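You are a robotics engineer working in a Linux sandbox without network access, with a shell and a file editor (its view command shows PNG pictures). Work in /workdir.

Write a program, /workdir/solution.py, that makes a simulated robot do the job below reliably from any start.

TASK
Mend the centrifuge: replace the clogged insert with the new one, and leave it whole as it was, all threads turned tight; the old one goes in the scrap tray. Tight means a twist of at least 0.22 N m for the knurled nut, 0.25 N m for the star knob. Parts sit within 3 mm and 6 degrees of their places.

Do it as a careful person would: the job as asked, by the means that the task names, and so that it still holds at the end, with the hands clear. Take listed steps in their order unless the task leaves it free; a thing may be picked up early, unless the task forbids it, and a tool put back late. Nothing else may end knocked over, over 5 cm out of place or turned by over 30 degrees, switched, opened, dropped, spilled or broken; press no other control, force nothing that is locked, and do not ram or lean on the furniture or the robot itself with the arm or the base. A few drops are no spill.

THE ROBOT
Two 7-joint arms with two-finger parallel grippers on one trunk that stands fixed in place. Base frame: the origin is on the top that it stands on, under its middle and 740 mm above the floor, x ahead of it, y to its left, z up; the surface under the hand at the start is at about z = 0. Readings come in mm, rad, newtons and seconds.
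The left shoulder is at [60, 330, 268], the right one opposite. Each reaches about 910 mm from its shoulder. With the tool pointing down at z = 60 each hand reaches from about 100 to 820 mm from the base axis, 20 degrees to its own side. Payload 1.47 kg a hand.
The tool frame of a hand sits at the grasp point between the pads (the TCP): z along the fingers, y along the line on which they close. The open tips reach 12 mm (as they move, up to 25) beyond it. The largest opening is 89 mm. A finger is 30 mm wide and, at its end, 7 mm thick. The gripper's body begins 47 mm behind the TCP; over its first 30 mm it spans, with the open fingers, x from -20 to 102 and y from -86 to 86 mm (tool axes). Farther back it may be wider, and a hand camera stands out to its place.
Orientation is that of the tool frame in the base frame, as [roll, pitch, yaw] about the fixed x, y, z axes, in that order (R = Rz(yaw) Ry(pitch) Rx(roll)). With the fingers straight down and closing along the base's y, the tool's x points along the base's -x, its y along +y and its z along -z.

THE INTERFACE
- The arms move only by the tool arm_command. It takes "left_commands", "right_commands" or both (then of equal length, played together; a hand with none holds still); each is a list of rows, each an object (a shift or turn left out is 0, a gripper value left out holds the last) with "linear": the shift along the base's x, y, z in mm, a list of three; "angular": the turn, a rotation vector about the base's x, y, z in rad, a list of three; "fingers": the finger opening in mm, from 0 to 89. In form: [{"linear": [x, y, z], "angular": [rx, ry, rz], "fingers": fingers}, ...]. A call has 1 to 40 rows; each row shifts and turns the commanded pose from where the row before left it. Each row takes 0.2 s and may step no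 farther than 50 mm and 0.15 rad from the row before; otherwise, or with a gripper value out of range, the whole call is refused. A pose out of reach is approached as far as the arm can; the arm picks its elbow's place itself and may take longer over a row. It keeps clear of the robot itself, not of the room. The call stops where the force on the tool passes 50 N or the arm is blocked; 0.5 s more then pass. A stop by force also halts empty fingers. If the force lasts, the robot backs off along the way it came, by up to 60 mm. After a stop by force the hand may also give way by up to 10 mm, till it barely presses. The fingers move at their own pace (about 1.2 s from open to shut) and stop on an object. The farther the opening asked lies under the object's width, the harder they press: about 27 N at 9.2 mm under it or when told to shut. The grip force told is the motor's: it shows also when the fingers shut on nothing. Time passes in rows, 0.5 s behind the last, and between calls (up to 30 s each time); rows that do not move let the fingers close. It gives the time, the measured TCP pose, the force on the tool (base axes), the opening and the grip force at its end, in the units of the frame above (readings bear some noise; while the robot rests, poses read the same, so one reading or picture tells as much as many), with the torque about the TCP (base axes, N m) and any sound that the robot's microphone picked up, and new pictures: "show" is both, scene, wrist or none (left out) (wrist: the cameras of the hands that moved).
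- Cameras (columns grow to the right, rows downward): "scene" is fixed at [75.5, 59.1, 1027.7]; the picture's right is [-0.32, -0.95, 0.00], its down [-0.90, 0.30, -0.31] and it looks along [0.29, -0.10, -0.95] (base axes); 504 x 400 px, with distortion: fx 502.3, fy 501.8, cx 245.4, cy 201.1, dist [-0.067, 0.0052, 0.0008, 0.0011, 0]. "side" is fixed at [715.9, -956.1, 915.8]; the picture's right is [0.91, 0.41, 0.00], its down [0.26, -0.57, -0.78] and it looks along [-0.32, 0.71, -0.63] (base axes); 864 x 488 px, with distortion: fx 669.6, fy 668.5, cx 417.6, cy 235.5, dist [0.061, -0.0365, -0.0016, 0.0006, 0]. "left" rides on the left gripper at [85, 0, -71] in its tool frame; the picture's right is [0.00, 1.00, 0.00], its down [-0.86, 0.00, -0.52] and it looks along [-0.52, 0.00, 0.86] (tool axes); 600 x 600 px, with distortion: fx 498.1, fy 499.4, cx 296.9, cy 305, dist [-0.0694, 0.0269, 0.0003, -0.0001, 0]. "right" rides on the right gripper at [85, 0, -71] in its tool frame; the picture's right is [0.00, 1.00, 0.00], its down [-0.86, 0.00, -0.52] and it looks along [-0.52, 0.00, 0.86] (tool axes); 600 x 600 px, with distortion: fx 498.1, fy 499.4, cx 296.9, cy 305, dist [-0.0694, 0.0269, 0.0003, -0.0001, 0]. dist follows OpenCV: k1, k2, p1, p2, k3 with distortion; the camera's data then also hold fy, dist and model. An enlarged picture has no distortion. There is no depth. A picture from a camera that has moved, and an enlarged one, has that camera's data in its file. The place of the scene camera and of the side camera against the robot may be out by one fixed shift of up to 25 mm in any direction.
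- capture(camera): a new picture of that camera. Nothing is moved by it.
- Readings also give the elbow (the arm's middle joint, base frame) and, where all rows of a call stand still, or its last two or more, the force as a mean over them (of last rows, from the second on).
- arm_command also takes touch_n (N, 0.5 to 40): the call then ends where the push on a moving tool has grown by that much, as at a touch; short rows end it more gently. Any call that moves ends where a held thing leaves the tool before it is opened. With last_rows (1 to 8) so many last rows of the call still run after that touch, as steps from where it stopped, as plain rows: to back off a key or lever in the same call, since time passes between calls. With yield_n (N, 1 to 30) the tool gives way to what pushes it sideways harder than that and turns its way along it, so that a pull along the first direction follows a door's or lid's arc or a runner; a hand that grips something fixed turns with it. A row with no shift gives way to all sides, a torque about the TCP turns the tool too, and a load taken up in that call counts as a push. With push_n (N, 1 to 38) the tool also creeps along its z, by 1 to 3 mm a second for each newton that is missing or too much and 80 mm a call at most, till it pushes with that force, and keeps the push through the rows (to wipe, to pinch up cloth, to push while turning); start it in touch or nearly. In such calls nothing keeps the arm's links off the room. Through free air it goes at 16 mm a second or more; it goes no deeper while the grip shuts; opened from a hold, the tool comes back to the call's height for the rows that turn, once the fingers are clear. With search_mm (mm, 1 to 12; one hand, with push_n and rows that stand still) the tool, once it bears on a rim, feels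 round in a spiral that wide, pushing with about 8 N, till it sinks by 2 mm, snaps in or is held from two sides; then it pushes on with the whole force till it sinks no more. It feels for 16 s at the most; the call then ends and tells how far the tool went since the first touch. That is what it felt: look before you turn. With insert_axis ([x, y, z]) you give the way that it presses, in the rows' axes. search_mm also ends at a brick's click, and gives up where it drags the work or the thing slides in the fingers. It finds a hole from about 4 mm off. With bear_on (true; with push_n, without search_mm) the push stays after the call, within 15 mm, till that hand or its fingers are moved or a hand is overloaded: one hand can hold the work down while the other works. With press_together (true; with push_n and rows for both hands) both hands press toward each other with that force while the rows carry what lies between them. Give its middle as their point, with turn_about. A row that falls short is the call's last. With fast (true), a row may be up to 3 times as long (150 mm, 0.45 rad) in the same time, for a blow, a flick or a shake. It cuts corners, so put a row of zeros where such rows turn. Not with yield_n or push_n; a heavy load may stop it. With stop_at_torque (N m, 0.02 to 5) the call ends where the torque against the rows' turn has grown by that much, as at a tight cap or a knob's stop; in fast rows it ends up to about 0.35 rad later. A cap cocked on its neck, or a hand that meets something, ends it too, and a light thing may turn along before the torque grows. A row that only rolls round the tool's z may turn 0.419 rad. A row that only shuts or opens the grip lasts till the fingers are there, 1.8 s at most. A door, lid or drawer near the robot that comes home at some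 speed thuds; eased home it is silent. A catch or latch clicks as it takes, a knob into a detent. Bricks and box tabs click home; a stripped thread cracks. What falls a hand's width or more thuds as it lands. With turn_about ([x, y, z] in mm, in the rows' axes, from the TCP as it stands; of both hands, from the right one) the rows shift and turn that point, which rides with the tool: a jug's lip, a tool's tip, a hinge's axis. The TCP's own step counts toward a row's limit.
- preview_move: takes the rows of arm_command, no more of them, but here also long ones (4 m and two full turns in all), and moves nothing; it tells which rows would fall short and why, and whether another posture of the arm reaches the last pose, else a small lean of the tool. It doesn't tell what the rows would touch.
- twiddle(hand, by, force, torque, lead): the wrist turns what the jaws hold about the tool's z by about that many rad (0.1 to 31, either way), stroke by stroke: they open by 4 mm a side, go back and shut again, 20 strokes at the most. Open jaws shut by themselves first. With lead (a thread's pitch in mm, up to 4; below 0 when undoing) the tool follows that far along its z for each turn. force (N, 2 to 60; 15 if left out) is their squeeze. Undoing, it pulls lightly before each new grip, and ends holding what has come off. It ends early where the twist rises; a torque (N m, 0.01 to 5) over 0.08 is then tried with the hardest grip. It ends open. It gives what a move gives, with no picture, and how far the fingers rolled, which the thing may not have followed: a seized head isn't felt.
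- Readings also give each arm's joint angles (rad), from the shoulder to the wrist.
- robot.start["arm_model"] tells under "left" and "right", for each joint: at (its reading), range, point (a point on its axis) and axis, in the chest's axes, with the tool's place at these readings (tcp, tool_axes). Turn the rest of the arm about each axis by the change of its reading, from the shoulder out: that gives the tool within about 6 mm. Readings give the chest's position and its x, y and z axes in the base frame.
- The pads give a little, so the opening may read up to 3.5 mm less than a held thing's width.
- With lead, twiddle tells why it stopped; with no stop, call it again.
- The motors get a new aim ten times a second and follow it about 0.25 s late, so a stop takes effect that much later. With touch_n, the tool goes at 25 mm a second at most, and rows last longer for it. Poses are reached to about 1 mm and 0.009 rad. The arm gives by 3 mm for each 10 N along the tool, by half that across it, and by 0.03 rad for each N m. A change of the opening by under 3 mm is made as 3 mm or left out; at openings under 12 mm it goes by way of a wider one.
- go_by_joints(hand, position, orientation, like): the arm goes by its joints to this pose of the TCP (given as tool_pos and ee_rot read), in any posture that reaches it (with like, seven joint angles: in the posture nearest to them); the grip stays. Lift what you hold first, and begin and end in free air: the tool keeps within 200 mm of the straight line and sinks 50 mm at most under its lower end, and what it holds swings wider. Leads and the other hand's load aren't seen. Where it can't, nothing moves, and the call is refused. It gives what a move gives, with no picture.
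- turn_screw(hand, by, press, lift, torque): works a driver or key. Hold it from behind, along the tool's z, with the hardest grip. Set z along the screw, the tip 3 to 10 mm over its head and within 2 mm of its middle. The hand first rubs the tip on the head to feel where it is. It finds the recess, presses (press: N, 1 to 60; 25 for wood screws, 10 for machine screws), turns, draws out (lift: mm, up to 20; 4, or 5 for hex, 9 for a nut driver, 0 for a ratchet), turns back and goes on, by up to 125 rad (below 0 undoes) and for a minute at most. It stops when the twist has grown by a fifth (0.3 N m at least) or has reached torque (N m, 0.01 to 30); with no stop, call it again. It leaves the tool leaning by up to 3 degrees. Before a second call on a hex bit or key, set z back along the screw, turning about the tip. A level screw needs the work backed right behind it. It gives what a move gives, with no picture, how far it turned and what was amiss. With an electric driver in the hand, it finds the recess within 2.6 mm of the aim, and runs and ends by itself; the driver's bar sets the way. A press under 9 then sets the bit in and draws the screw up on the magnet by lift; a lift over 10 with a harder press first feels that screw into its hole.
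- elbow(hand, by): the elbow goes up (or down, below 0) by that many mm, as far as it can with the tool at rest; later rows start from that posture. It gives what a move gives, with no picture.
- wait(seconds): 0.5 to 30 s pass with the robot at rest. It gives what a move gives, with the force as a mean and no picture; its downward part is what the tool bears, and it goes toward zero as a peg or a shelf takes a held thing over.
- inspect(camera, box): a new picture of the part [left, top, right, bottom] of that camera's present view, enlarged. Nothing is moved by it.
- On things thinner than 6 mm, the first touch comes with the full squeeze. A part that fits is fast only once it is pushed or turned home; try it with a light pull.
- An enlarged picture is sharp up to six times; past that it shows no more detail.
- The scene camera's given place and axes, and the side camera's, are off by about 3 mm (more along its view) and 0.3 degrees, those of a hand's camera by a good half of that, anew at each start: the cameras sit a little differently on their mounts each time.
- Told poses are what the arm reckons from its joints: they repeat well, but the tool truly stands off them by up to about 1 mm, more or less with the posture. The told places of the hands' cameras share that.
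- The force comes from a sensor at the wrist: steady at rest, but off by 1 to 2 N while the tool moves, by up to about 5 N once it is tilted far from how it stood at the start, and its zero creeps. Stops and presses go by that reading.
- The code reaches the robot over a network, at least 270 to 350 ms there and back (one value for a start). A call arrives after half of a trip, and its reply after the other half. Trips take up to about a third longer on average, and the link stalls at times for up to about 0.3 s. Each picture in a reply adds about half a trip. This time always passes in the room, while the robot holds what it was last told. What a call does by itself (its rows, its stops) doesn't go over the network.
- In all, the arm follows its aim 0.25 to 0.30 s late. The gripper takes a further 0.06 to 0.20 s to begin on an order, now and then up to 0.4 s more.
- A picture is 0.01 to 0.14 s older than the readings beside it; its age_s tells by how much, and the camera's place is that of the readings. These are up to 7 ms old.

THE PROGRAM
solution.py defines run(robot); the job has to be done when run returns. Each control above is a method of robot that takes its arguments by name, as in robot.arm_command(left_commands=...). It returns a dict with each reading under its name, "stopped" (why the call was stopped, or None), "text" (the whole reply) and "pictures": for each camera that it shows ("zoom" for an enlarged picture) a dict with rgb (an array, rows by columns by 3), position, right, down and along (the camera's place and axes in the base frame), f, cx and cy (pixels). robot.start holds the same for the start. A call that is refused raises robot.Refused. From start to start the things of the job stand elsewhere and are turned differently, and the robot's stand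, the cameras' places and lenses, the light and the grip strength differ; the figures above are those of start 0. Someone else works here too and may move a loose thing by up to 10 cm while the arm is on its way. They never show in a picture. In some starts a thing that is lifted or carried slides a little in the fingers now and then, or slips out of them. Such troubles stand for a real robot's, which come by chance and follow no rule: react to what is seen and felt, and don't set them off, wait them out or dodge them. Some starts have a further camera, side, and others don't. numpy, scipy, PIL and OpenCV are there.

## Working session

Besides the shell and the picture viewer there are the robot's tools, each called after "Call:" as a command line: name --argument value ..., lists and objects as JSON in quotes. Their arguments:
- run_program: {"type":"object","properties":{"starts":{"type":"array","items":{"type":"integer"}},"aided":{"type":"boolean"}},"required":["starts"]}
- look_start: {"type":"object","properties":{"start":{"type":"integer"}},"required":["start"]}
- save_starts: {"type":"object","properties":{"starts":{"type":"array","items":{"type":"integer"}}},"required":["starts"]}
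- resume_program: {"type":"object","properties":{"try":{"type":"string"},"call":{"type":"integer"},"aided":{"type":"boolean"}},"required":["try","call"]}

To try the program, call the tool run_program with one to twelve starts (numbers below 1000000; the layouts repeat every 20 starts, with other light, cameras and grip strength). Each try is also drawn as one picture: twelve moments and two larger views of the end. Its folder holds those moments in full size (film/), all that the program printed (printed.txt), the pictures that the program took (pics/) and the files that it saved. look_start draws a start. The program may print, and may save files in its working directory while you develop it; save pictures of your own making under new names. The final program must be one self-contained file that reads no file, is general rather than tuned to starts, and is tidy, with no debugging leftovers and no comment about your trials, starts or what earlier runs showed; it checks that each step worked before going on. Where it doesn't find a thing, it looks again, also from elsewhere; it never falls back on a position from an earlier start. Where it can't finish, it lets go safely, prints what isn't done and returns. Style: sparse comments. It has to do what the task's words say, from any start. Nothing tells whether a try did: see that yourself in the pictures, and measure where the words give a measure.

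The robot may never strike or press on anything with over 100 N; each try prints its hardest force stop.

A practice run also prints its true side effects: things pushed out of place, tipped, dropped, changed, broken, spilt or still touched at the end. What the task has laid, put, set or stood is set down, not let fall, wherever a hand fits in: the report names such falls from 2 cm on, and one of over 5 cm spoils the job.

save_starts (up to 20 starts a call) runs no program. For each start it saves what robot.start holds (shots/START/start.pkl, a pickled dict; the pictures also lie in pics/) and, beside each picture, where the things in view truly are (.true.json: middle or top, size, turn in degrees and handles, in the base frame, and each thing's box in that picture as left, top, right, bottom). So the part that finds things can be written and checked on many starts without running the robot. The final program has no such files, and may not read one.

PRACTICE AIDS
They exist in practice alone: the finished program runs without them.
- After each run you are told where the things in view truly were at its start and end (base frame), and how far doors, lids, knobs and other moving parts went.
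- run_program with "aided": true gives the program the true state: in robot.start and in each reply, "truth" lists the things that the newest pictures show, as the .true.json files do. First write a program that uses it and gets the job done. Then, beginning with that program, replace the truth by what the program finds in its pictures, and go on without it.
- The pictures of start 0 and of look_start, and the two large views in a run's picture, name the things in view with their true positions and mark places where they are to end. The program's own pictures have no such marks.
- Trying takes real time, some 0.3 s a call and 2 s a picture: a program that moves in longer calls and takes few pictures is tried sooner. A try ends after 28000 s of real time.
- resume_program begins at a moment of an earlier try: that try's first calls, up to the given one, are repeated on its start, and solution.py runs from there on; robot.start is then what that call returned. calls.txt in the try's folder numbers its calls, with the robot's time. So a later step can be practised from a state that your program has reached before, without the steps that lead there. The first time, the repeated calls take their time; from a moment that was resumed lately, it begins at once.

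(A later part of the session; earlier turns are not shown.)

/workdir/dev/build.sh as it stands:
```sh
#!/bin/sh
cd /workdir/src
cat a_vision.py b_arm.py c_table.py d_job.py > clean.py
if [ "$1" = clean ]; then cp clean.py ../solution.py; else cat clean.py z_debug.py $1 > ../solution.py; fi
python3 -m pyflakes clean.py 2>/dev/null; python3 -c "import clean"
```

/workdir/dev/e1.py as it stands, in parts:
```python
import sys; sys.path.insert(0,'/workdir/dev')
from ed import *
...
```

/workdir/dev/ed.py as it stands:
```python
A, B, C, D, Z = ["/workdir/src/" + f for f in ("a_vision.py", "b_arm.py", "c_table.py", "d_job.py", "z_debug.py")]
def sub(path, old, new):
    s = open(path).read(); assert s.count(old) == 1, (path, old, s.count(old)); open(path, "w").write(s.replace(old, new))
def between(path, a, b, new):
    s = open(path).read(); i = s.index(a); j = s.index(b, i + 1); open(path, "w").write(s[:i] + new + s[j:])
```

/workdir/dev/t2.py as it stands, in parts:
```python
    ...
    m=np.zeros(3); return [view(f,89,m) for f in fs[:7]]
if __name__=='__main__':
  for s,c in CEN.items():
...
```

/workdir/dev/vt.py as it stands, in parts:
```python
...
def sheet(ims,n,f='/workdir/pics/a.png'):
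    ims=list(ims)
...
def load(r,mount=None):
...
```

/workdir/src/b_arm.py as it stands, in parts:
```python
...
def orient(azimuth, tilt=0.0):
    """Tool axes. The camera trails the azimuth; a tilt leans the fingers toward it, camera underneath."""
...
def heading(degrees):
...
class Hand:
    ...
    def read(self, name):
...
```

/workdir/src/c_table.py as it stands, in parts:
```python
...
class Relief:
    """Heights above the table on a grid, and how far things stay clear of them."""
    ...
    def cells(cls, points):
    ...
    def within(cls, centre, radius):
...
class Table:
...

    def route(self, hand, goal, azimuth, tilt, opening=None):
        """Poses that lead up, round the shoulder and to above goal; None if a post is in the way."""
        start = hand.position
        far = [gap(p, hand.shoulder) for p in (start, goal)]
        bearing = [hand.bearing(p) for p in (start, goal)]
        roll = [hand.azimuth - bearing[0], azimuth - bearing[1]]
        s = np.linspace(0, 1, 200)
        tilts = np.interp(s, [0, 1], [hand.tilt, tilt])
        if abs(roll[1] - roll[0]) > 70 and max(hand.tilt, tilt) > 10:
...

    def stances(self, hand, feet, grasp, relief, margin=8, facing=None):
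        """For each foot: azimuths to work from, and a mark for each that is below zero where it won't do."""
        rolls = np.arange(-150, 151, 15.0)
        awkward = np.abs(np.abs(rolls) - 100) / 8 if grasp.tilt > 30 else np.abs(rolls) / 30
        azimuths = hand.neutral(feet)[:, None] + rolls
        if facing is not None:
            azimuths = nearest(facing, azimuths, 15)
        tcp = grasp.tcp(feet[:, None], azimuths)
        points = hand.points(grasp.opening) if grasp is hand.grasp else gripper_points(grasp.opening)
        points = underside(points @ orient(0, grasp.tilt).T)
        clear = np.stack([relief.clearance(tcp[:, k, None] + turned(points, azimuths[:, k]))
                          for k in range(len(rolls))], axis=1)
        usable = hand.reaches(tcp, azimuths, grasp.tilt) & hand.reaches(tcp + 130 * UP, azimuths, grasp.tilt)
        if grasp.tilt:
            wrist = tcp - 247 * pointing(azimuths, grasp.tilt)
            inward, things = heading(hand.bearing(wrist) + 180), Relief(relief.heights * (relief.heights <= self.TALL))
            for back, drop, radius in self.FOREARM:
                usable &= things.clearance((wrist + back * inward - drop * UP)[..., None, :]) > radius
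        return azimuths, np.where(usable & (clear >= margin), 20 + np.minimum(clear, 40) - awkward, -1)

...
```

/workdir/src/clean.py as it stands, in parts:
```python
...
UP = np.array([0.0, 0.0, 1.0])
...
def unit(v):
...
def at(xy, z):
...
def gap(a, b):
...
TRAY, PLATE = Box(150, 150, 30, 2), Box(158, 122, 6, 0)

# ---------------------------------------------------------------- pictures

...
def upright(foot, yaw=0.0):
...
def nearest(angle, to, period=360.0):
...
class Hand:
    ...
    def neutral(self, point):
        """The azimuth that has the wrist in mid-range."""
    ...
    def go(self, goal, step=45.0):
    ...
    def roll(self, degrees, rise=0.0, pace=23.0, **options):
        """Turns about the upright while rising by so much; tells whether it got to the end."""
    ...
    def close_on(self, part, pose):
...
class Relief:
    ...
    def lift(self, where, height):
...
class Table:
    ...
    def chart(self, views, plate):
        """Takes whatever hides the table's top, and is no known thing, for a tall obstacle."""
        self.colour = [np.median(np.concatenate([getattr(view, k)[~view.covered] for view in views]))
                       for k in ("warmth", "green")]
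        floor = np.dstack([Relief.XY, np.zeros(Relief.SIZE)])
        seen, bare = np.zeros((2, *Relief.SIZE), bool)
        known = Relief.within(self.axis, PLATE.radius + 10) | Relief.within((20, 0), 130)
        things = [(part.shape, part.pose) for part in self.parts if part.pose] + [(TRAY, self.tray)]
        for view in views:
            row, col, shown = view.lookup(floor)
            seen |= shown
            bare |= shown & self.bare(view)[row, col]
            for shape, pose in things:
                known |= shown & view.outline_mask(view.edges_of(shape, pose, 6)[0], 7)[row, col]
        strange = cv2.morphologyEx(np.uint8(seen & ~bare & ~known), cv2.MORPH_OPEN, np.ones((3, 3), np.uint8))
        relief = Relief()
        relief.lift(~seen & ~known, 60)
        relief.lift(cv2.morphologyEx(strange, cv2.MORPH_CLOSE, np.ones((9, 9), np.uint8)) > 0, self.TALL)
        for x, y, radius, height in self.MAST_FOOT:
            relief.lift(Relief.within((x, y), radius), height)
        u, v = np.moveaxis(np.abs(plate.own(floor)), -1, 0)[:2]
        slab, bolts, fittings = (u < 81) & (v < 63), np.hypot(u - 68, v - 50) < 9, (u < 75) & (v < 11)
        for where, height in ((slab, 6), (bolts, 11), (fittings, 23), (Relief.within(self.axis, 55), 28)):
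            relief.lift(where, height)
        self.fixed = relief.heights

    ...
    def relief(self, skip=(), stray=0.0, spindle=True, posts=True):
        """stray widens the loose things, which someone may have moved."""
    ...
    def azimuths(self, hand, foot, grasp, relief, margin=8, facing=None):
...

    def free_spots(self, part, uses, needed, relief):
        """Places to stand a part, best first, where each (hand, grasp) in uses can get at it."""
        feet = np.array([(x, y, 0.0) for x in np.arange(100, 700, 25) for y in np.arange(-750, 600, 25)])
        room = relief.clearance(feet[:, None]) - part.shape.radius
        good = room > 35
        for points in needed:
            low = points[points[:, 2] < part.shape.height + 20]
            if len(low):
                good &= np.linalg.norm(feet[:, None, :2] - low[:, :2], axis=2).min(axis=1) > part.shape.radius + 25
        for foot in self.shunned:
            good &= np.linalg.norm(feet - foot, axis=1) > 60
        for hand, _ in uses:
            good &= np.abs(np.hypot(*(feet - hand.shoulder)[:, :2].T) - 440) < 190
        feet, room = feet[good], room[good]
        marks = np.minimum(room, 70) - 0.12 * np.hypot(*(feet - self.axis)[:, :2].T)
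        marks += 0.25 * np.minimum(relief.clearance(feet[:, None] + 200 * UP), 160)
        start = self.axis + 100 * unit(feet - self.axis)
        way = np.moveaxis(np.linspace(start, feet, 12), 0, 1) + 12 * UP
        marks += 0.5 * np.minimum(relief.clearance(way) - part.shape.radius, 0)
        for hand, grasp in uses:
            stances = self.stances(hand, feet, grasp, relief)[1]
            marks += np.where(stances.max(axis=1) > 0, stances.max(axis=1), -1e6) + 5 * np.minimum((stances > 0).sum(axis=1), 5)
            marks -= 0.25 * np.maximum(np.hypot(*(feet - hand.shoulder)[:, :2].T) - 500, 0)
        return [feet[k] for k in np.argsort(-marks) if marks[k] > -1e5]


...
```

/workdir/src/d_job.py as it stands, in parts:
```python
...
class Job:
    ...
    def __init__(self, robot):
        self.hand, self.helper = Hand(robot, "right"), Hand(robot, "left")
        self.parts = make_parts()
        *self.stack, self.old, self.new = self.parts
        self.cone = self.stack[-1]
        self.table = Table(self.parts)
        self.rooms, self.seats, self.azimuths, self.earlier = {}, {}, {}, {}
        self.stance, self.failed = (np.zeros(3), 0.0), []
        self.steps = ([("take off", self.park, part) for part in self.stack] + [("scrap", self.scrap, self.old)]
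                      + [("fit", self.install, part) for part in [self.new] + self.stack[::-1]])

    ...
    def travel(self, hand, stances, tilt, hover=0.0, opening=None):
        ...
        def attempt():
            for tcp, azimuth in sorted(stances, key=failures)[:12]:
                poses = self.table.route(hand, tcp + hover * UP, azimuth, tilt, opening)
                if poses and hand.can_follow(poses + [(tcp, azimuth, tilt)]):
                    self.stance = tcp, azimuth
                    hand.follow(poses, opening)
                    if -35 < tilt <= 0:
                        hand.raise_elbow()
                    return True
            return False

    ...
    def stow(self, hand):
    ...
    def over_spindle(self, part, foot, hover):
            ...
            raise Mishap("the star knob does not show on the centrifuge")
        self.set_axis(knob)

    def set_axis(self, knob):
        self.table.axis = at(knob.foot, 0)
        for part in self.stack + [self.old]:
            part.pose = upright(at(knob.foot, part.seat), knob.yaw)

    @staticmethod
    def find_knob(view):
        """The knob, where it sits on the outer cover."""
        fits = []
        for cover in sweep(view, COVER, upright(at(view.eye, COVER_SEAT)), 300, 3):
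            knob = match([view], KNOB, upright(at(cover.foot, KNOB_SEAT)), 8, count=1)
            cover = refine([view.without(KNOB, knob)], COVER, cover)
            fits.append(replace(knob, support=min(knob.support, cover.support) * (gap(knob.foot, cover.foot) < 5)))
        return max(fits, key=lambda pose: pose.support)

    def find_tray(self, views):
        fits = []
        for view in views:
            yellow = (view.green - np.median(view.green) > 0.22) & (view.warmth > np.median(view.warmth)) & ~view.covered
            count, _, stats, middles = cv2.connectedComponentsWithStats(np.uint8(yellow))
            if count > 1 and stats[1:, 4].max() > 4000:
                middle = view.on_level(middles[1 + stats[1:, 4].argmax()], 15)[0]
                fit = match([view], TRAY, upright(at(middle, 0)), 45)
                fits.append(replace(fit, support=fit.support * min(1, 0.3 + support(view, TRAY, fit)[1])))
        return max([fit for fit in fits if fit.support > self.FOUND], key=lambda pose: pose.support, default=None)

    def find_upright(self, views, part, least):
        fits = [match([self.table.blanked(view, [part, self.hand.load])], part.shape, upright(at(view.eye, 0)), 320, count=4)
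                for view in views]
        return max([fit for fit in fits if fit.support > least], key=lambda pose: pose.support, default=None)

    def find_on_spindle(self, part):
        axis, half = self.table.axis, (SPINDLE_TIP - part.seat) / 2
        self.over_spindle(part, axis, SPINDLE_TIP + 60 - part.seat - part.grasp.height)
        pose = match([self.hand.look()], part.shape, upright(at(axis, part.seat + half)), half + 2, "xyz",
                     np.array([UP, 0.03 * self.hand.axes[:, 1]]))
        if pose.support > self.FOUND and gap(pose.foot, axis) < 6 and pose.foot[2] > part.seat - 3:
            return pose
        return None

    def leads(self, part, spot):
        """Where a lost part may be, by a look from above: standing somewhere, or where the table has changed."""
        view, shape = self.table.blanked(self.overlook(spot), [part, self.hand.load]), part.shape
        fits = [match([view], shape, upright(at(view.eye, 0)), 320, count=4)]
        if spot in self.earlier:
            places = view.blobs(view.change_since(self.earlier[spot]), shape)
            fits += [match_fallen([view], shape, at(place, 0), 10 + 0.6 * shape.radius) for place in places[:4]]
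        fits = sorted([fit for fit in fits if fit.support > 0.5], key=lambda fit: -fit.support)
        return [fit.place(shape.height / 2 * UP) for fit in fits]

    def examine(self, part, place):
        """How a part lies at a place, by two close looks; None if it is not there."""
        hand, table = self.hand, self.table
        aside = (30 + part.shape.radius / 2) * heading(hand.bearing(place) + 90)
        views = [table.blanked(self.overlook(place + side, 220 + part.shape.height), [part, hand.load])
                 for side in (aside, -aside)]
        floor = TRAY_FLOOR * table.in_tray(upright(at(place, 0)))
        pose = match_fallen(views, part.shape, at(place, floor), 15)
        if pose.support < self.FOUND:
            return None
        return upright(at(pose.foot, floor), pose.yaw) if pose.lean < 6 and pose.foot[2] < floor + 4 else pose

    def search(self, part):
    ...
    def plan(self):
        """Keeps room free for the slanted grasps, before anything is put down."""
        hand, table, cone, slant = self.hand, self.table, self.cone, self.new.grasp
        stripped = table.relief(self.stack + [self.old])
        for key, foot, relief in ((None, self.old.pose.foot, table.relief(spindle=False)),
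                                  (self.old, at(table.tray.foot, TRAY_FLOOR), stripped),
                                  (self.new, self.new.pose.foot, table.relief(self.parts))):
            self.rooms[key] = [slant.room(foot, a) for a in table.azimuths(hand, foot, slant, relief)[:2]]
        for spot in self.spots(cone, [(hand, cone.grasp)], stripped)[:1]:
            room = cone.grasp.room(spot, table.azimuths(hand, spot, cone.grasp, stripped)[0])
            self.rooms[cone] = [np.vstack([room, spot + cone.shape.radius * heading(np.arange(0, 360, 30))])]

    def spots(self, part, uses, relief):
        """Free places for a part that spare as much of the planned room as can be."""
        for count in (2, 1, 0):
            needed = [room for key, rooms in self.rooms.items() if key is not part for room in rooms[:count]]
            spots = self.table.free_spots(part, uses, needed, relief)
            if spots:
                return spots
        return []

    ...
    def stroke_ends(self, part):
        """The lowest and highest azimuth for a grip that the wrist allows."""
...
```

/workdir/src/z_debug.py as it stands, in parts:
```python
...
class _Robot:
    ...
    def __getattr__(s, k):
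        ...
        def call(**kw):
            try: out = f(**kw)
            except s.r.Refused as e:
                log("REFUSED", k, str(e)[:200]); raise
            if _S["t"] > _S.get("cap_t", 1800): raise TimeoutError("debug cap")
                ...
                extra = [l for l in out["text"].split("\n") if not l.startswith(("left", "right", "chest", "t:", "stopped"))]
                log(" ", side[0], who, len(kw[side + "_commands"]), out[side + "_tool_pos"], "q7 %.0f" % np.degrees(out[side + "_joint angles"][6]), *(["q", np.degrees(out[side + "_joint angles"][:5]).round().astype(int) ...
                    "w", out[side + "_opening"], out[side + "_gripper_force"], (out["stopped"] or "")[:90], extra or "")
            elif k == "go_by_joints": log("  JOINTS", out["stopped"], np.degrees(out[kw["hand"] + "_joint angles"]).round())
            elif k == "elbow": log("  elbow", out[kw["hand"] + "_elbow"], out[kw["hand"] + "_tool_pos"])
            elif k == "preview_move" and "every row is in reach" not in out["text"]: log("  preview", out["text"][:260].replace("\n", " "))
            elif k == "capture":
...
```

View /workdir/pics/a.png

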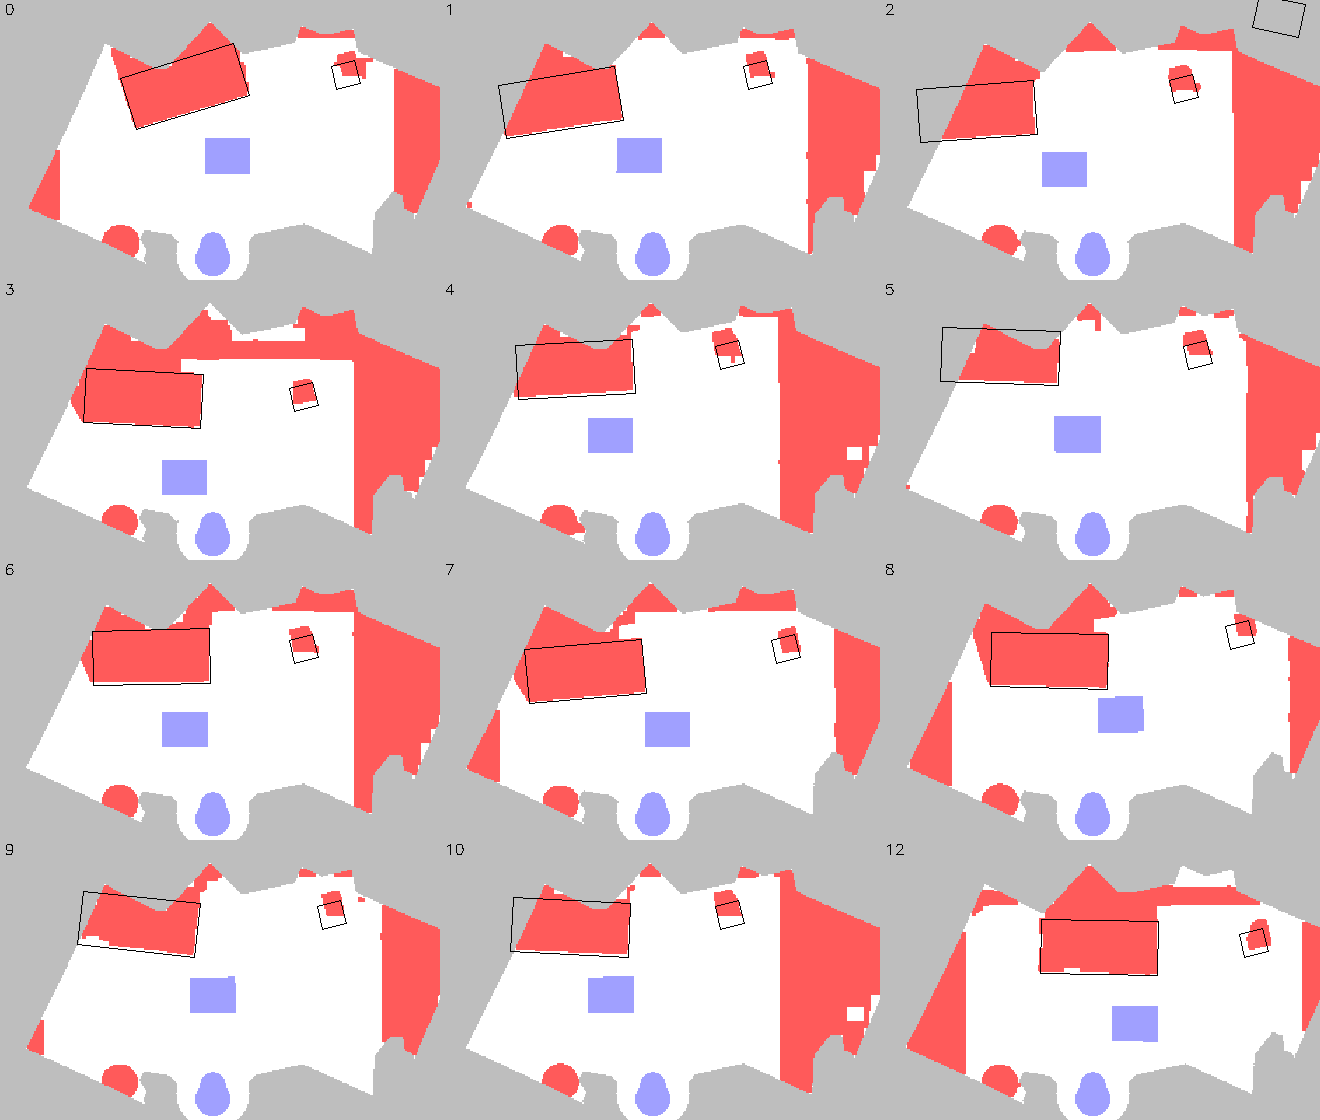

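```bash
cd /workdir; cat dev/t13.py | head -40; ls runs | grep -E "^(016|019|021|022)" | tr '\n' ' '; grep -h -m3 -E "< (find_tray|find_upright|calibrate)" runs/019_start40/log.txt
```

```text
from vt import *
import pickle,time
class Fake: Refused=Exception
done=set()
for run in sorted(glob.glob('/workdir/runs/01[69]_start*'))[::-1]+sorted(glob.glob('/workdir/runs/01[345]_start*')):
    s=int(run.split('start')[1])%20
    if s in done or not os.path.exists(run+'/dump.pkl'): continue
    done.add(s); d=pickle.load(open(run+'/dump.pkl','rb'))
    r=Fake(); r.start=pickle.load(open('/workdir/shots/%d/start.pkl'%s,'rb')); j=Job(r); T=j.table
    T.fixed=d['fixed'].astype(float); j.set_axis(upright(d['axis']))
    th={}
    for f in glob.glob('/workdir/shots/%d/pics/*.true.json'%s)+glob.glob('/workdir/shots/%d/*.true.json'%s):
        x=json.load(open(f))
        for t in (x if isinstance(x,list) else x['things']):
            if 'centre' in t: th[t['name']]=t
    j.new.pose=upright(at(th['new insert']['centre'],0))
    out=[]
    for fa in ((),Table.FOREARM):
        T.FOREARM=fa
        rel=T.relief(j.stack+[j.old],spindle=False)
        out.append((len(T.azimuths(j.hand,j.old.pose.foot,j.old.grasp,rel)),len(T.azimuths(j.hand,j.cone.pose.foot,j.cone.grasp,rel)),len(T.azimuths(j.hand,j.new.pose.foot,j.new.grasp,T.relief(j.parts)))))
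    print(s,*out,end=' | ')
016_start27 016_start28 016_start29 016_start31 016_start32 016_start33 016_start34 016_start35 016_start36 016_start37 016_start38 016_start39 019_start40 019_start41 019_start42 019_start43 019_start44 019_start45 019_start46 019_start51 019_start54 019_start56 019_start57 019_start58 021_start41 021_start43 021_start56 022_start0 022_start1 022_start10 022_start12 022_start2 022_start3 022_start4 022_start5 022_start6 022_start7 022_start8 022_start9 40 #20 < find_tray = P([282.39, -279.13, 0.0] y39 l0 s0.98)
40 #20 < find_upright new insert 0.7 = P([355.39, 94.9, 0.0] y0 l0 s0.96)
69 #32 < calibrate P([370.0, -50.71, 169.0] y-30 l0 s0.87) = P([370.42, -50.21, 169.0] y-30 l0 s0.77)
```

```bash
cd /workdir; cat > dev/mock.py <<'E'
import sys; sys.path.insert(0,'/workdir/dev')
from vt import *
import pickle,time
class Mock:
    class Refused(Exception): pass
    def __init__(s,start):
        s.start=start; s.r={k:v for k,v in start.items() if k!='pictures'}; s.trace=[]; s.t=0
    def arm_command(s,left_commands=None,right_commands=None,**o):
        h=s.job.helper if left_commands else s.job.hand; k=h.side; r=s.r=dict(s.r)
        p=np.array(r[k+'_tool_pos']); R=Rotation.from_euler('xyz',r[k+'_ee_rot'])
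        for row in left_commands or right_commands:
            d=np.array(row.get('linear',[0,0,0])); assert np.linalg.norm(d)<=50
            p=p+d; R=Rotation.from_rotvec(row.get('angular',[0,0,0]))*R
            if 'fingers' in row: r[k+'_opening']=row['fingers'] or h.grasp.width
            dt=max(0.2,np.linalg.norm(d)/25 if 'touch_n' in o else 0); s.t+=dt
            if h.load:
                foot=p+R.as_matrix()@h.hold.foot; s.trace.append((s.step,h.load.name,dt,*foot))
        s.t+=1
        r[k+'_tool_pos']=p; r[k+'_ee_rot']=R.as_euler('xyz'); r['stopped']=None
        A=R.as_matrix(); az=np.degrees(np.arctan2(-A[0,1],A[1,1]))
        r[k+'_joint angles']=[0,0,0,0,0,0,h.sign*np.radians(nearest(az-h.neutral(p),0))]
        return r
    def preview_move(s,**k): return {'text':'every row is in reach'}
    def elbow(s,**k): return s.r
class Blind(Job):
    def sight(s,hand,part,reach,free='xy'): return replace(part.pose,foot=part.pose.foot.copy())
    def sight_load(s,hand): pass
    def unscrew(s,part):
        h=s.hand; lo,hi=s.stroke_ends(part); h.roll(hi-h.azimuth); h.close_on(part,part.pose); h.go(h.position+12*UP)
    def start_thread(s,part): return True
    def screw_down(s,part): pass
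    def find_tray(s,v): return s.table.tray
    def overlook(s,xy,height=420):
        look,s.hand.look=s.hand.look,lambda:type('V',(),{'without':lambda *a:None})()
        try: Job.overlook(s,xy,height)
        finally: s.hand.look=look
def layouts():
    out={}
    for run in sorted(glob.glob('/workdir/runs/0[12]?_start*')):
        if os.path.exists(run+'/dump.pkl') and run.split('/')[-1]>='014': out[int(run.split('start')[1])%20]=run
    return out
def make(s,run=None):
    d=pickle.load(open((run or layouts()[s])+'/dump.pkl','rb'))
    r=Mock(pickle.load(open('/workdir/shots/%d/start.pkl'%s,'rb'))); j=r.job=Blind(r); T=j.table; r.step=None
    T.fixed=d['fixed'].astype(float); j.set_axis(upright(d['axis']))
    th={}
    for f in glob.glob('/workdir/shots/%d/pics/*.true.json'%s)+glob.glob('/workdir/shots/%d/*.true.json'%s):
        x=json.load(open(f))
        for t in (x if isinstance(x,list) else x['things']):
            if 'tray' in t['name']: T.tray=upright(at(t.get('centre') or t['top'],0),t['yaw'])
            elif 'centre' in t: th[t['name']]=t
    j.new.pose=upright(at(th['new insert']['centre'],0))
    return r,j
def play(s):
    r,j=make(s); j.stow(j.helper); j.over_spindle(j.stack[0],j.table.axis,55); j.plan(); spots={}
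    for verb,step,part in j.steps:
        r.step=verb
        try: step(part)
        except (Mishap,Failure) as e: print(s,'FAIL',verb,part.name,e); break
        if verb=='take off': spots[part.name]=part.pose.foot
    ex={}
    for verb,name,dt,x,y,z in r.trace:
        if gap((x,y),j.table.axis)>8: ex[verb,name]=ex.get((verb,name),0)+dt*np.clip((z-45)/70,0,1)
    return r,j,ex,spots
if __name__=='__main__':
    from multiprocessing import Pool
    def one(s):
        t=time.process_time(); r,j,ex,spots=play(s)
        return s,ex,r.t,time.process_time()-t,spots,np.array([x[3:] for x in r.trace]),j.table.relief().heights
    res=Pool(2).map(one,sorted(layouts()))
    for key in res[0][1]: print('%-9s %-15s'%key,'%.1f |'%np.mean([x[1].get(key,0) for x in res]),' '.join('%.1f'%x[1].get(key,0) for x in res))
    print('sum %.1f'%np.mean([sum(x[1].values()) for x in res]),'time %.0f cpu %.0f'%(np.mean([x[2] for x in res]),np.mean([x[3] for x in res])),[x[0] for x in res])
    pickle.dump(res,open('/workdir/dev/mock.pkl','wb'))
E
dev/build.sh; time python3 dev/mock.py
```

```text
3 FAIL fit new insert there is no way to the new insert
take off  star knob       4.0 | 4.2 4.2 4.1 6.1 3.3 4.0 1.8 4.3 4.4 4.2 4.2 4.3 3.8 6.2 2.8 4.2 3.3 6.6 1.8 1.7
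take off  outer cover     2.6 | 1.8 2.3 3.2 3.2 3.1 1.7 3.5 2.1 1.7 2.5 2.0 2.3 3.8 3.0 4.7 1.9 1.5 1.8 3.0 2.0
take off  thrust collar   2.8 | 1.6 1.9 2.1 7.0 1.9 1.5 1.5 2.0 1.8 1.8 1.3 2.1 3.2 1.8 1.4 1.8 2.2 7.6 6.2 6.4
take off  knurled nut     7.6 | 10.4 6.4 5.2 11.4 4.4 9.6 4.1 4.7 9.8 3.6 5.2 10.8 11.4 6.0 6.3 3.5 9.2 8.9 10.3 10.3
take off  rotor cover     5.2 | 4.3 8.2 2.1 5.5 5.8 3.1 8.6 2.9 7.0 6.6 6.6 3.8 2.3 9.4 7.6 5.2 2.8 6.9 3.9 1.7
take off  separator cone  5.1 | 7.7 1.9 3.4 8.0 6.4 1.6 12.0 1.6 1.7 11.6 2.1 1.6 5.0 6.7 7.6 6.3 4.2 3.4 4.8 5.0
scrap     clogged insert  5.1 | 11.1 5.5 4.6 1.8 5.1 6.7 5.6 3.7 3.1 10.1 4.4 5.6 6.2 3.3 1.8 5.1 5.6 2.0 7.9 3.7
fit       new insert      5.9 | 1.2 1.9 4.1 0.0 6.1 6.1 2.9 5.4 2.1 6.5 1.9 9.0 3.0 7.0 1.8 5.3 6.5 20.4 19.8 6.5
fit       separator cone  3.6 | 5.8 1.7 1.4 0.0 6.4 1.5 9.2 1.6 1.5 8.8 1.9 1.5 2.4 6.8 7.6 5.6 1.6 2.7 2.2 2.4
fit       rotor cover     3.7 | 4.5 5.8 1.9 0.0 3.2 3.1 6.0 2.6 4.4 4.0 4.0 3.0 2.0 6.8 5.0 5.2 2.4 5.6 3.9 1.8
fit       knurled nut     2.9 | 4.0 3.4 2.0 0.0 2.2 3.2 1.6 1.9 3.4 1.5 2.1 4.4 5.0 3.1 2.9 1.5 2.8 5.8 4.0 4.0
fit       thrust collar   1.9 | 1.6 1.4 1.8 0.0 1.9 1.5 1.5 2.0 1.6 1.6 1.3 1.8 2.7 1.6 1.3 1.6 2.1 3.0 3.6 3.8
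fit       outer cover     2.2 | 1.8 2.0 2.8 0.0 2.7 1.6 3.5 1.7 1.6 2.1 2.0 2.0 3.9 2.9 4.3 1.7 1.5 1.4 3.0 2.1
fit       star knob       2.1 | 1.5 1.9 1.9 0.0 1.8 1.9 3.3 1.9 1.9 1.8 1.7 1.7 1.6 2.5 2.2 1.9 1.8 3.9 3.3 3.3
sum 54.8 time 468 cpu 4 [0, 1, 2, 3, 4, 5, 6, 7, 8, 9, 10, 11, 12, 13, 14, 15, 16, 17, 18, 19]
real	0m46.955s
user	1m25.405s
sys	0m3.654s
```

```bash
cd /workdir; cp src/c_table.py dev/old/c_table_022.py; cp src/d_job.py dev/old/d_job_022.py; cp src/b_arm.py dev/old/b_arm_022.py; cat > dev/e2.py <<'E'
import sys; sys.path.insert(0,'/workdir/dev')
from ed import *
s=open(C).read()
a=s.index('    def route(self'); b=s.index('    def stances(self')
s=s[:a]+'''    @staticmethod
    def track(hand, goal, azimuth, tilt, turning, bulge):
        """Rows of x, y, azimuth and tilt that lead round the shoulder; the tool turns on the given part of the way."""
        far = [gap(p, hand.shoulder) for p in (hand.position, goal)]
        bearing = [hand.bearing(p) for p in (hand.position, goal)]
        roll = [hand.azimuth - bearing[0], azimuth - bearing[1]]
        s = np.linspace(0, 1, 400)
        turn = np.interp(s, turning, [0, 1])
        tilts = np.interp(turn, [0, 1], [hand.tilt, tilt])
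        if abs(roll[1] - roll[0]) > 70 and max(hand.tilt, tilt) > 10:
            tilts = np.interp(turn, [0, 0.3, 0.7, 1], [hand.tilt, 0, 0, tilt])
            roll = np.interp(turn, [0.15 * (hand.tilt > 10), 1 - 0.15 * (tilt > 10)], roll)
        else:
            roll = np.interp(turn, [0, 1], roll)
        bearing, far = np.interp(s, [0, 1], bearing), np.interp(s, [0, 1], far)
        xy = (hand.shoulder + far[:, None] * heading(bearing))[:, :2]
        xy += np.outer(4 * s * (1 - s), bulge * unit(xy[-1] - xy[0])[::-1] * [1, -1])
        path = np.c_[xy, bearing + roll, tilts]
        effort = np.r_[0, np.cumsum(np.maximum(np.hypot(*np.diff(xy, axis=0).T).clip(1e-6) / 30,
                                               np.hypot(*np.diff(path[:, 2:], axis=0).T) / 7.5))]
        marks = np.linspace(0, effort[-1], int(effort[-1]) + 2)
        return np.stack([np.interp(marks, effort, column) for column in path.T], axis=1)

    def routes(self, hand, goal, azimuth, tilt, opening=None):
        """Lists of poses that lead over everything to goal. A load is kept low, lest it fall far."""
        start, points = hand.position, hand.points(opening)
        relief = self.relief([hand.load], stray=15 if hand.load else 100, posts=False)
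        relief.heights[Relief.within(hand.shoulder, 130)] = 0
        heights = cv2.dilate(relief.heights, np.ones((5, 5), np.uint8))
        ways = [((0, 1), 0)]
        if hand.load:
            ways = product(((0, 1), (0, 0.1), (0.2, 0.4), (0.4, 0.6), (0.6, 0.8), (0.9, 1)), (0, -60, 60))
        routes = []
        for turning, bulge in ways:
            path = self.track(hand, goal, azimuth, tilt, turning, bulge)
            swept = np.array([at(pose, 0) + points @ orient(*pose[2:]).T for pose in path])
            if any(y * hand.sign <= 0 and np.hypot(swept[1:, :, 0] - x, swept[1:, :, 1] - y).min() < radius - 10
                   for x, y, radius in self.POSTS):
                continue
            need = maximum_filter1d((heights[Relief.cells(swept)] + 18 - swept[..., 2]).max(axis=1), 3 if hand.load else 5)
            need = np.maximum(need, min(start[2], goal[2]) if hand.load else np.linspace(start[2], goal[2], len(path)))
            need[[0, -1]] = np.maximum(need[[0, -1]], [start[2], goal[2]])
            levels = np.minimum(np.maximum.accumulate(need), np.maximum.accumulate(need[::-1])[::-1])
            steep = np.abs(np.diff(np.r_[start[2], levels])) > 45
            poses = [(at(pose, z), *pose[2:]) for pose, z in zip(path, levels)]
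            poses = [pose for pose, count in zip(poses, 1 + steep + np.r_[steep[1:], 0]) for _ in range(count)]
            routes.append((np.clip(levels - levels.min() - 20, 3, 80).sum() + (len(routes) > 0) * 40, poses))
        return [poses for _, poses in sorted(routes, key=lambda route: route[0])]

'''+s[b:]
open(C,'w').write(s)
sub(D,'''                poses = self.table.route(hand, tcp + hover * UP, azimuth, tilt, opening)
                if poses and hand.can_follow''','''                poses = (self.table.routes(hand, tcp + hover * UP, azimuth, tilt, opening) + [None])[0]
                if poses and hand.can_follow''')
E
python3 dev/e2.py; dev/build.sh; time python3 dev/mock.py
```

```text
3 FAIL fit new insert there is no way to the new insert
take off  star knob       2.1 | 1.6 1.9 2.0 1.9 1.5 1.9 1.7 2.9 3.0 2.2 2.8 2.1 1.9 2.0 1.5 2.7 1.5 4.2 1.7 1.7
take off  outer cover     2.1 | 1.9 1.9 1.9 2.4 1.9 1.9 2.5 1.9 1.9 1.9 2.2 1.9 2.3 2.1 2.7 1.9 1.9 2.4 2.2 1.9
take off  thrust collar   1.8 | 1.7 1.9 1.7 1.8 1.9 1.9 1.7 1.8 1.8 1.7 1.9 1.8 1.7 1.7 1.8 1.7 1.8 2.3 1.9 2.1
take off  knurled nut     2.6 | 3.9 1.8 1.7 1.8 1.7 2.9 2.2 1.7 2.9 1.7 1.7 4.5 3.0 1.8 1.7 1.7 2.1 6.7 2.9 2.9
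take off  rotor cover     2.0 | 3.1 1.5 1.8 1.5 1.4 1.5 3.1 1.3 2.7 3.7 2.9 1.4 1.3 2.3 1.5 2.9 1.3 1.5 1.4 1.3
take off  separator cone  2.0 | 1.7 1.9 1.1 5.4 2.1 1.4 2.2 1.1 1.1 1.6 1.7 1.8 1.3 2.2 5.1 2.2 1.8 1.6 1.8 1.6
scrap     clogged insert  2.0 | 3.8 1.3 1.2 1.2 1.4 3.6 1.3 1.3 1.4 3.0 1.5 1.3 3.4 1.3 1.9 1.4 2.5 1.8 3.6 1.5
fit       new insert      4.2 | 1.3 1.4 5.4 0.0 2.5 1.3 2.7 4.5 2.1 1.8 1.7 9.3 2.9 1.8 1.6 1.6 1.7 18.6 19.0 1.6
fit       separator cone  1.7 | 2.3 1.8 1.1 0.0 1.7 1.4 2.2 1.1 1.1 1.1 1.4 1.8 1.3 1.7 5.1 2.1 1.7 1.6 1.8 1.6
fit       rotor cover     2.1 | 3.1 4.6 1.8 0.0 1.4 1.5 3.1 1.3 2.7 3.8 3.0 1.4 1.3 2.3 2.1 2.9 1.3 1.5 1.4 1.3
fit       knurled nut     2.0 | 3.3 1.7 1.7 0.0 1.8 1.8 1.7 1.9 2.2 1.7 1.7 3.7 2.0 1.7 1.8 1.7 1.7 3.6 1.9 1.9
fit       thrust collar   1.7 | 1.7 1.9 1.5 0.0 1.9 1.9 1.7 1.8 1.7 1.5 1.9 1.8 1.7 1.7 1.8 1.5 1.8 2.4 1.9 2.1
fit       outer cover     1.9 | 1.9 1.9 1.9 0.0 1.9 1.9 2.6 1.9 1.9 1.9 1.9 1.9 2.4 2.2 2.9 1.8 1.9 1.9 2.3 1.9
fit       star knob       1.7 | 2.0 2.0 2.0 0.0 1.6 2.0 1.4 1.6 1.6 2.0 1.8 2.0 1.7 1.6 1.7 1.6 2.0 1.8 1.4 1.4
sum 29.8 time 459 cpu 5 [0, 1, 2, 3, 4, 5, 6, 7, 8, 9, 10, 11, 12, 13, 14, 15, 16, 17, 18, 19]
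real	0m51.290s
user	1m34.613s
sys	0m2.799s
```

```bash
cd /workdir; cat > dev/t22.py <<'E'
import sys; sys.path.insert(0,'/workdir/dev')
from mock import *
s=int(sys.argv[1])
for n in 'pick_up shift stand travel'.split():
    def w(f,n=n):
        def g(self,*a,**k):
            out=f(self,*a,**k)
            if self.hand.robot.step=='fit' and (n!='travel' or not out): print(n,[x.side if isinstance(x,Hand) else x.name if isinstance(x,Part) else (x if isinstance(x,(Grasp,float,int)) else len(x) if isinstance(x,list) else '.') for x in a],out,self.new.pose.foot)
            return out
        return g
    setattr(Job,n,w(getattr(Job,n)))
r,j,ex,spots=play(s); print({k:v[:2] for k,v in spots.items()})
E
python3 dev/t22.py 3 | cut -c1-200 | head -30; grep -E "> (shift|pick_up|stand)|< pick_up" runs/021_start43/log.txt | sed -n '7,16p'
```

```text
travel ['right', 0, 45, np.float64(63.2964594889877), 89] False [325. 173.   0.]
pick_up ['right', 'new insert', Grasp(width=64, low=11, opening=89, tilt=45)] False [325. 173.   0.]
3 FAIL fit new insert there is no way to the new insert
{'star knob': array([ 425., -100.]), 'outer cover': array([ 525., -175.]), 'thrust collar': array([325., -50.]), 'knurled nut': array([ 350., -225.]), 'rotor cover': array([ 350., -375.]), 'separator 
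548 #238 > pick_up right new insert G(64 11.0 t45)
548 #238 < pick_up = False
548 #238 > shift new insert G(64 11.0 t45)
548 #238 > pick_up right new insert G(64 11.0 t0) 8
571 #249 < pick_up = True
571 #249 > stand right G(64 11.0 t45)
586 #256 > pick_up right new insert G(64 11.0 t45)
586 #257 < pick_up = False
586 #257 > shift new insert G(64 11.0 t45)
586 #257 > pick_up right new insert G(64 11.0 t0) 8
```

```bash
cd /workdir; grep -n -E "> (shift|pick_up|stand|set_down)|< pick_up|preview|sight INSERT" runs/021_start43/log.txt | sed -n '/pick_up right new/,$p' | head -24 | cut -c1-230; cat > dev/t23.py <<'E'
import sys; sys.path.insert(0,'/workdir/dev')
from mock import *
def picture(heights,trace=None,pts=(),text=''):
    h=heights; im=np.uint8(255-np.clip(h,0,200)[...,None]*np.array([1,1,.4])-(h>0)[...,None]*np.array([40,40,0]))
    k=3; im=cv2.resize(im,None,fx=k,fy=k,interpolation=cv2.INTER_NEAREST)
    P=lambda p:(int((p[1]+950)/5*k),int((p[0]+250)/5*k))
    if trace is not None:
        for p in trace: cv2.circle(im,P(p),2,(int(np.clip(p[2]*1.3,0,255)),int(np.clip(200-p[2],0,255)),0),-1)
    for p in pts: cv2.circle(im,P(p),3,(255,0,255),-1)
    im=np.ascontiguousarray(im[130:590,130:880][::-1,::-1]); cv2.putText(im,text,(4,14),0,.5,(0,0,0)); return im
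if __name__=='__main__':
    ims=[]
    for s in map(int,sys.argv[1:]):
        r,j=make(s); j.stow(j.helper); j.over_spindle(j.stack[0],j.table.axis,55); j.plan()
        for verb,step,part in j.steps[:7]: step(part)
        rel=j.table.relief([j.new]); j.table.shunned=[]
        ims.append(picture(j.table.relief().heights,np.array([x[3:] for x in r.trace]),j.spots(j.new,[(j.hand,j.new.grasp)],rel),str(s)))
    sheet(ims,2)
E
python3 dev/t23.py 3 17 18 11
```

```text
288:548 #238 > pick_up right new insert G(64 11.0 t45)
290:548 #238 < pick_up = False
291:548 #238 > shift new insert G(64 11.0 t45)
292:548 #238 > pick_up right new insert G(64 11.0 t0) 8
296:557 #242    sight INSERT P([324.56, 172.71, 0.0] y0 l0 s0.94) d [1.32, -0.42, 0.0]
300:565 #246    sight INSERT P([324.55, 172.84, 0.0] y0 l0 s0.78) d [-0.0, 0.13, 0.0]
304:571 #249 < pick_up = True
305:571 #249 > stand right G(64 11.0 t45)
306:571 #249 > set_down right
312:583 #255    sight INSERT P([274.97, 249.23, 0.0] y-98 l0 s0.84) d [0.09, 0.18, 0.0]
315:586 #256 > pick_up right new insert G(64 11.0 t45)
316:586 #257   preview right hand would fall short: row 18, 19, 20, 21, 22 (row 18: the arm would meet the other arm; short by 0.0 mm and 0.14 rad; another posture of the arm reaches the last pose)
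318:586 #257 < pick_up = False
319:586 #257 > shift new insert G(64 11.0 t45)
320:586 #257 > pick_up right new insert G(64 11.0 t0) 8
324:590 #261    sight INSERT P([274.68, 249.34, 0.0] y-98 l0 s0.94) d [-0.29, 0.1, 0.0]
326:595 #263    sight INSERT P([274.97, 249.26, 0.0] y-98 l0 s0.81) d [0.29, -0.08, 0.0]
329:600 #265 < pick_up = True
330:600 #265 > stand right G(64 11.0 t45)
331:600 #265 > set_down right
338:625 #272    sight INSERT P([399.56, -399.54, 0.0] y-89 l0 s0.88) d [-0.6, 0.49, 0.0]
341:628 #273 > pick_up right new insert G(64 11.0 t45)
345:641 #277    sight INSERT P([400.33, -400.12, 0.18] y-89 l0 s0.90) d [0.77, -0.58, 0.18]
348:647 #280    sight INSERT P([400.26, -399.93, 0.16] y-89 l0 s0.93) d [-0.07, 0.19, 0.16]
```

View /workdir/pics/a.png

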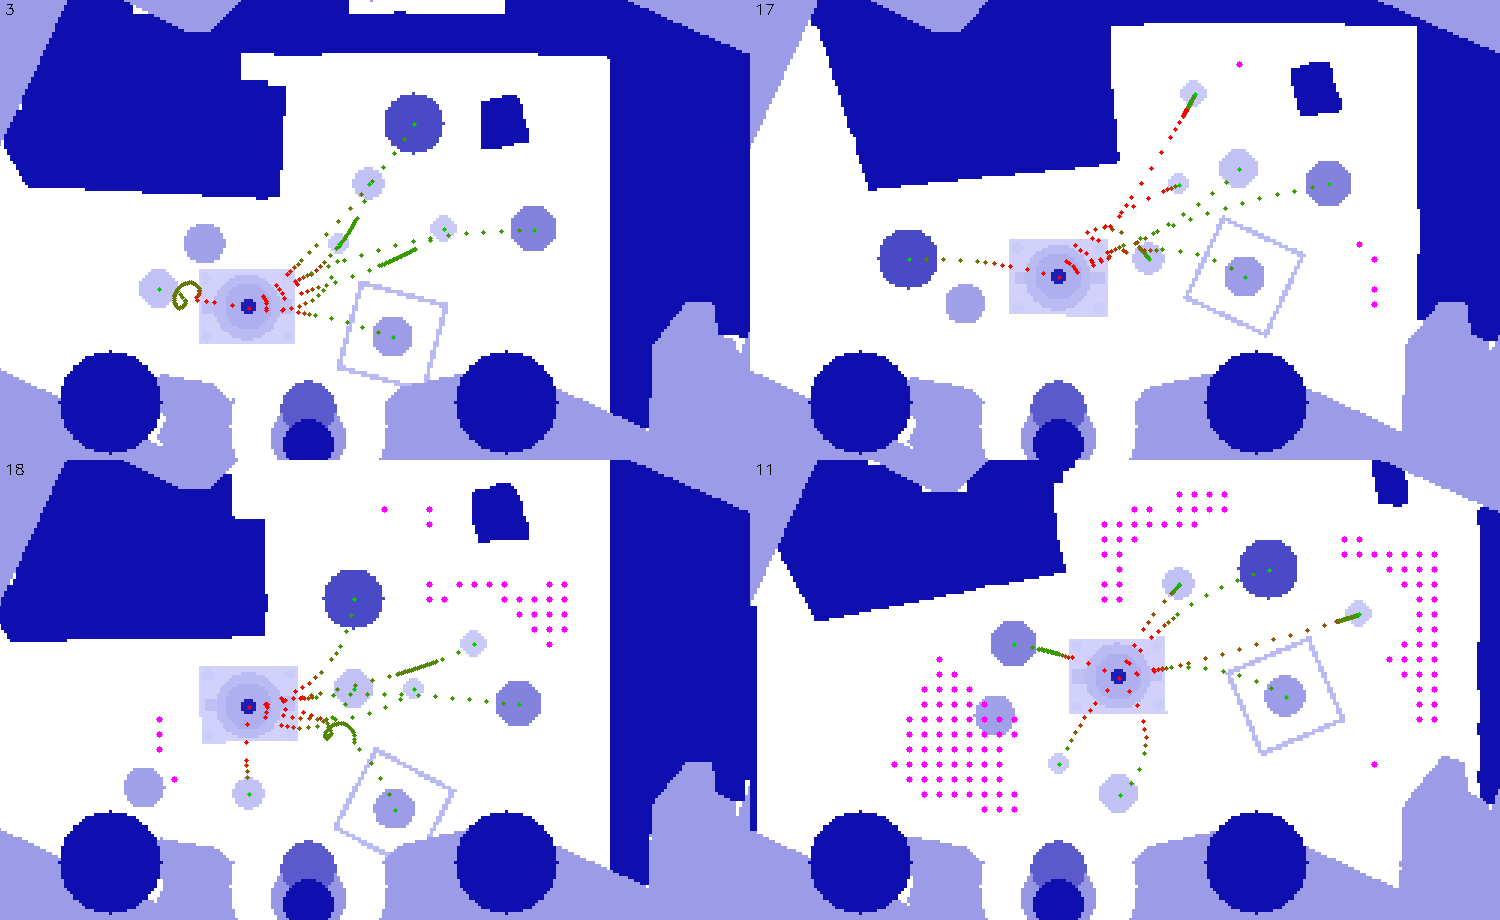

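```bash
cd /workdir; cat > dev/e3.py <<'E'
import sys; sys.path.insert(0,'/workdir/dev')
from ed import *
sub(D,'''        for spot in self.spots(cone, [(hand, cone.grasp)], stripped)[:1]:
            room = cone.grasp.room(spot, table.azimuths(hand, spot, cone.grasp, stripped)[0])
            self.rooms[cone] = [np.vstack([room, spot + cone.shape.radius * heading(np.arange(0, 360, 30))])]
''','''        for part in [self.new] * (len(self.rooms[self.new]) < 2) + [self.cone]:
            for spot in self.spots(part, [(hand, part.grasp)], stripped)[:1]:
                room = part.grasp.room(spot, table.azimuths(hand, spot, part.grasp, stripped)[0])
                self.rooms[part] = [np.vstack([room, spot + part.shape.radius * heading(np.arange(0, 360, 30))])]
''')
sub(D,"hand, table, cone, slant = self.hand, self.table, self.cone, self.new.grasp","hand, table, slant = self.hand, self.table, self.new.grasp")
sub(D,'''        for count in (2, 1, 0):
            needed''','''        for count, space in ((2, 35), (1, 35), (1, 15), (0, 35), (0, 15)):
            needed''')
sub(D,"free_spots(part, uses, needed, relief)","free_spots(part, uses, needed, relief, space)")
sub(C,"def free_spots(self, part, uses, needed, relief):","def free_spots(self, part, uses, needed, relief, space):")
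sub(C,"good = room > 35","good = room > space")
# boxes: the top is seen farther out than the foot
sub(C,'''        relief = Relief()
        relief.lift(~seen & ~known, 60)
''','''        _, labels, stats, _ = cv2.connectedComponentsWithStats(strange)
        boxes = np.isin(labels, np.flatnonzero((stats[:, 4] > 80) & (stats[:, 4] < 500)))
        relief = Relief()
        relief.lift(~seen & ~known, 60)
        relief.lift(cv2.distanceTransform(np.uint8(~boxes), cv2.DIST_L2, 5) < 7, 100)  # their shaded sides look like wood
''')
sub(C,'''        known = Relief.within(self.axis, PLATE.radius + 10) | Relief.within((20, 0), 130)
''','''        known = Relief.within(self.axis, PLATE.radius + 10) | Relief.within((20, 0), 130)
        for x, y, radius in self.POSTS:
            known |= Relief.within((x, y), radius)
''')
E
python3 dev/e3.py; dev/build.sh; time python3 dev/mock.py | grep -E "FAIL|sum|new insert"; python3 dev/t23.py 3 17 18 11 
```

```text
fit       new insert      3.0 | 1.3 1.4 1.3 5.5 2.5 1.3 1.1 4.5 2.1 1.8 1.7 9.3 2.9 1.8 1.6 1.6 1.7 8.4 6.2 1.6
sum 30.3 time 476 cpu 5 [0, 1, 2, 3, 4, 5, 6, 7, 8, 9, 10, 11, 12, 13, 14, 15, 16, 17, 18, 19]
real	0m52.659s
user	1m32.305s
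sys	0m2.812s
```

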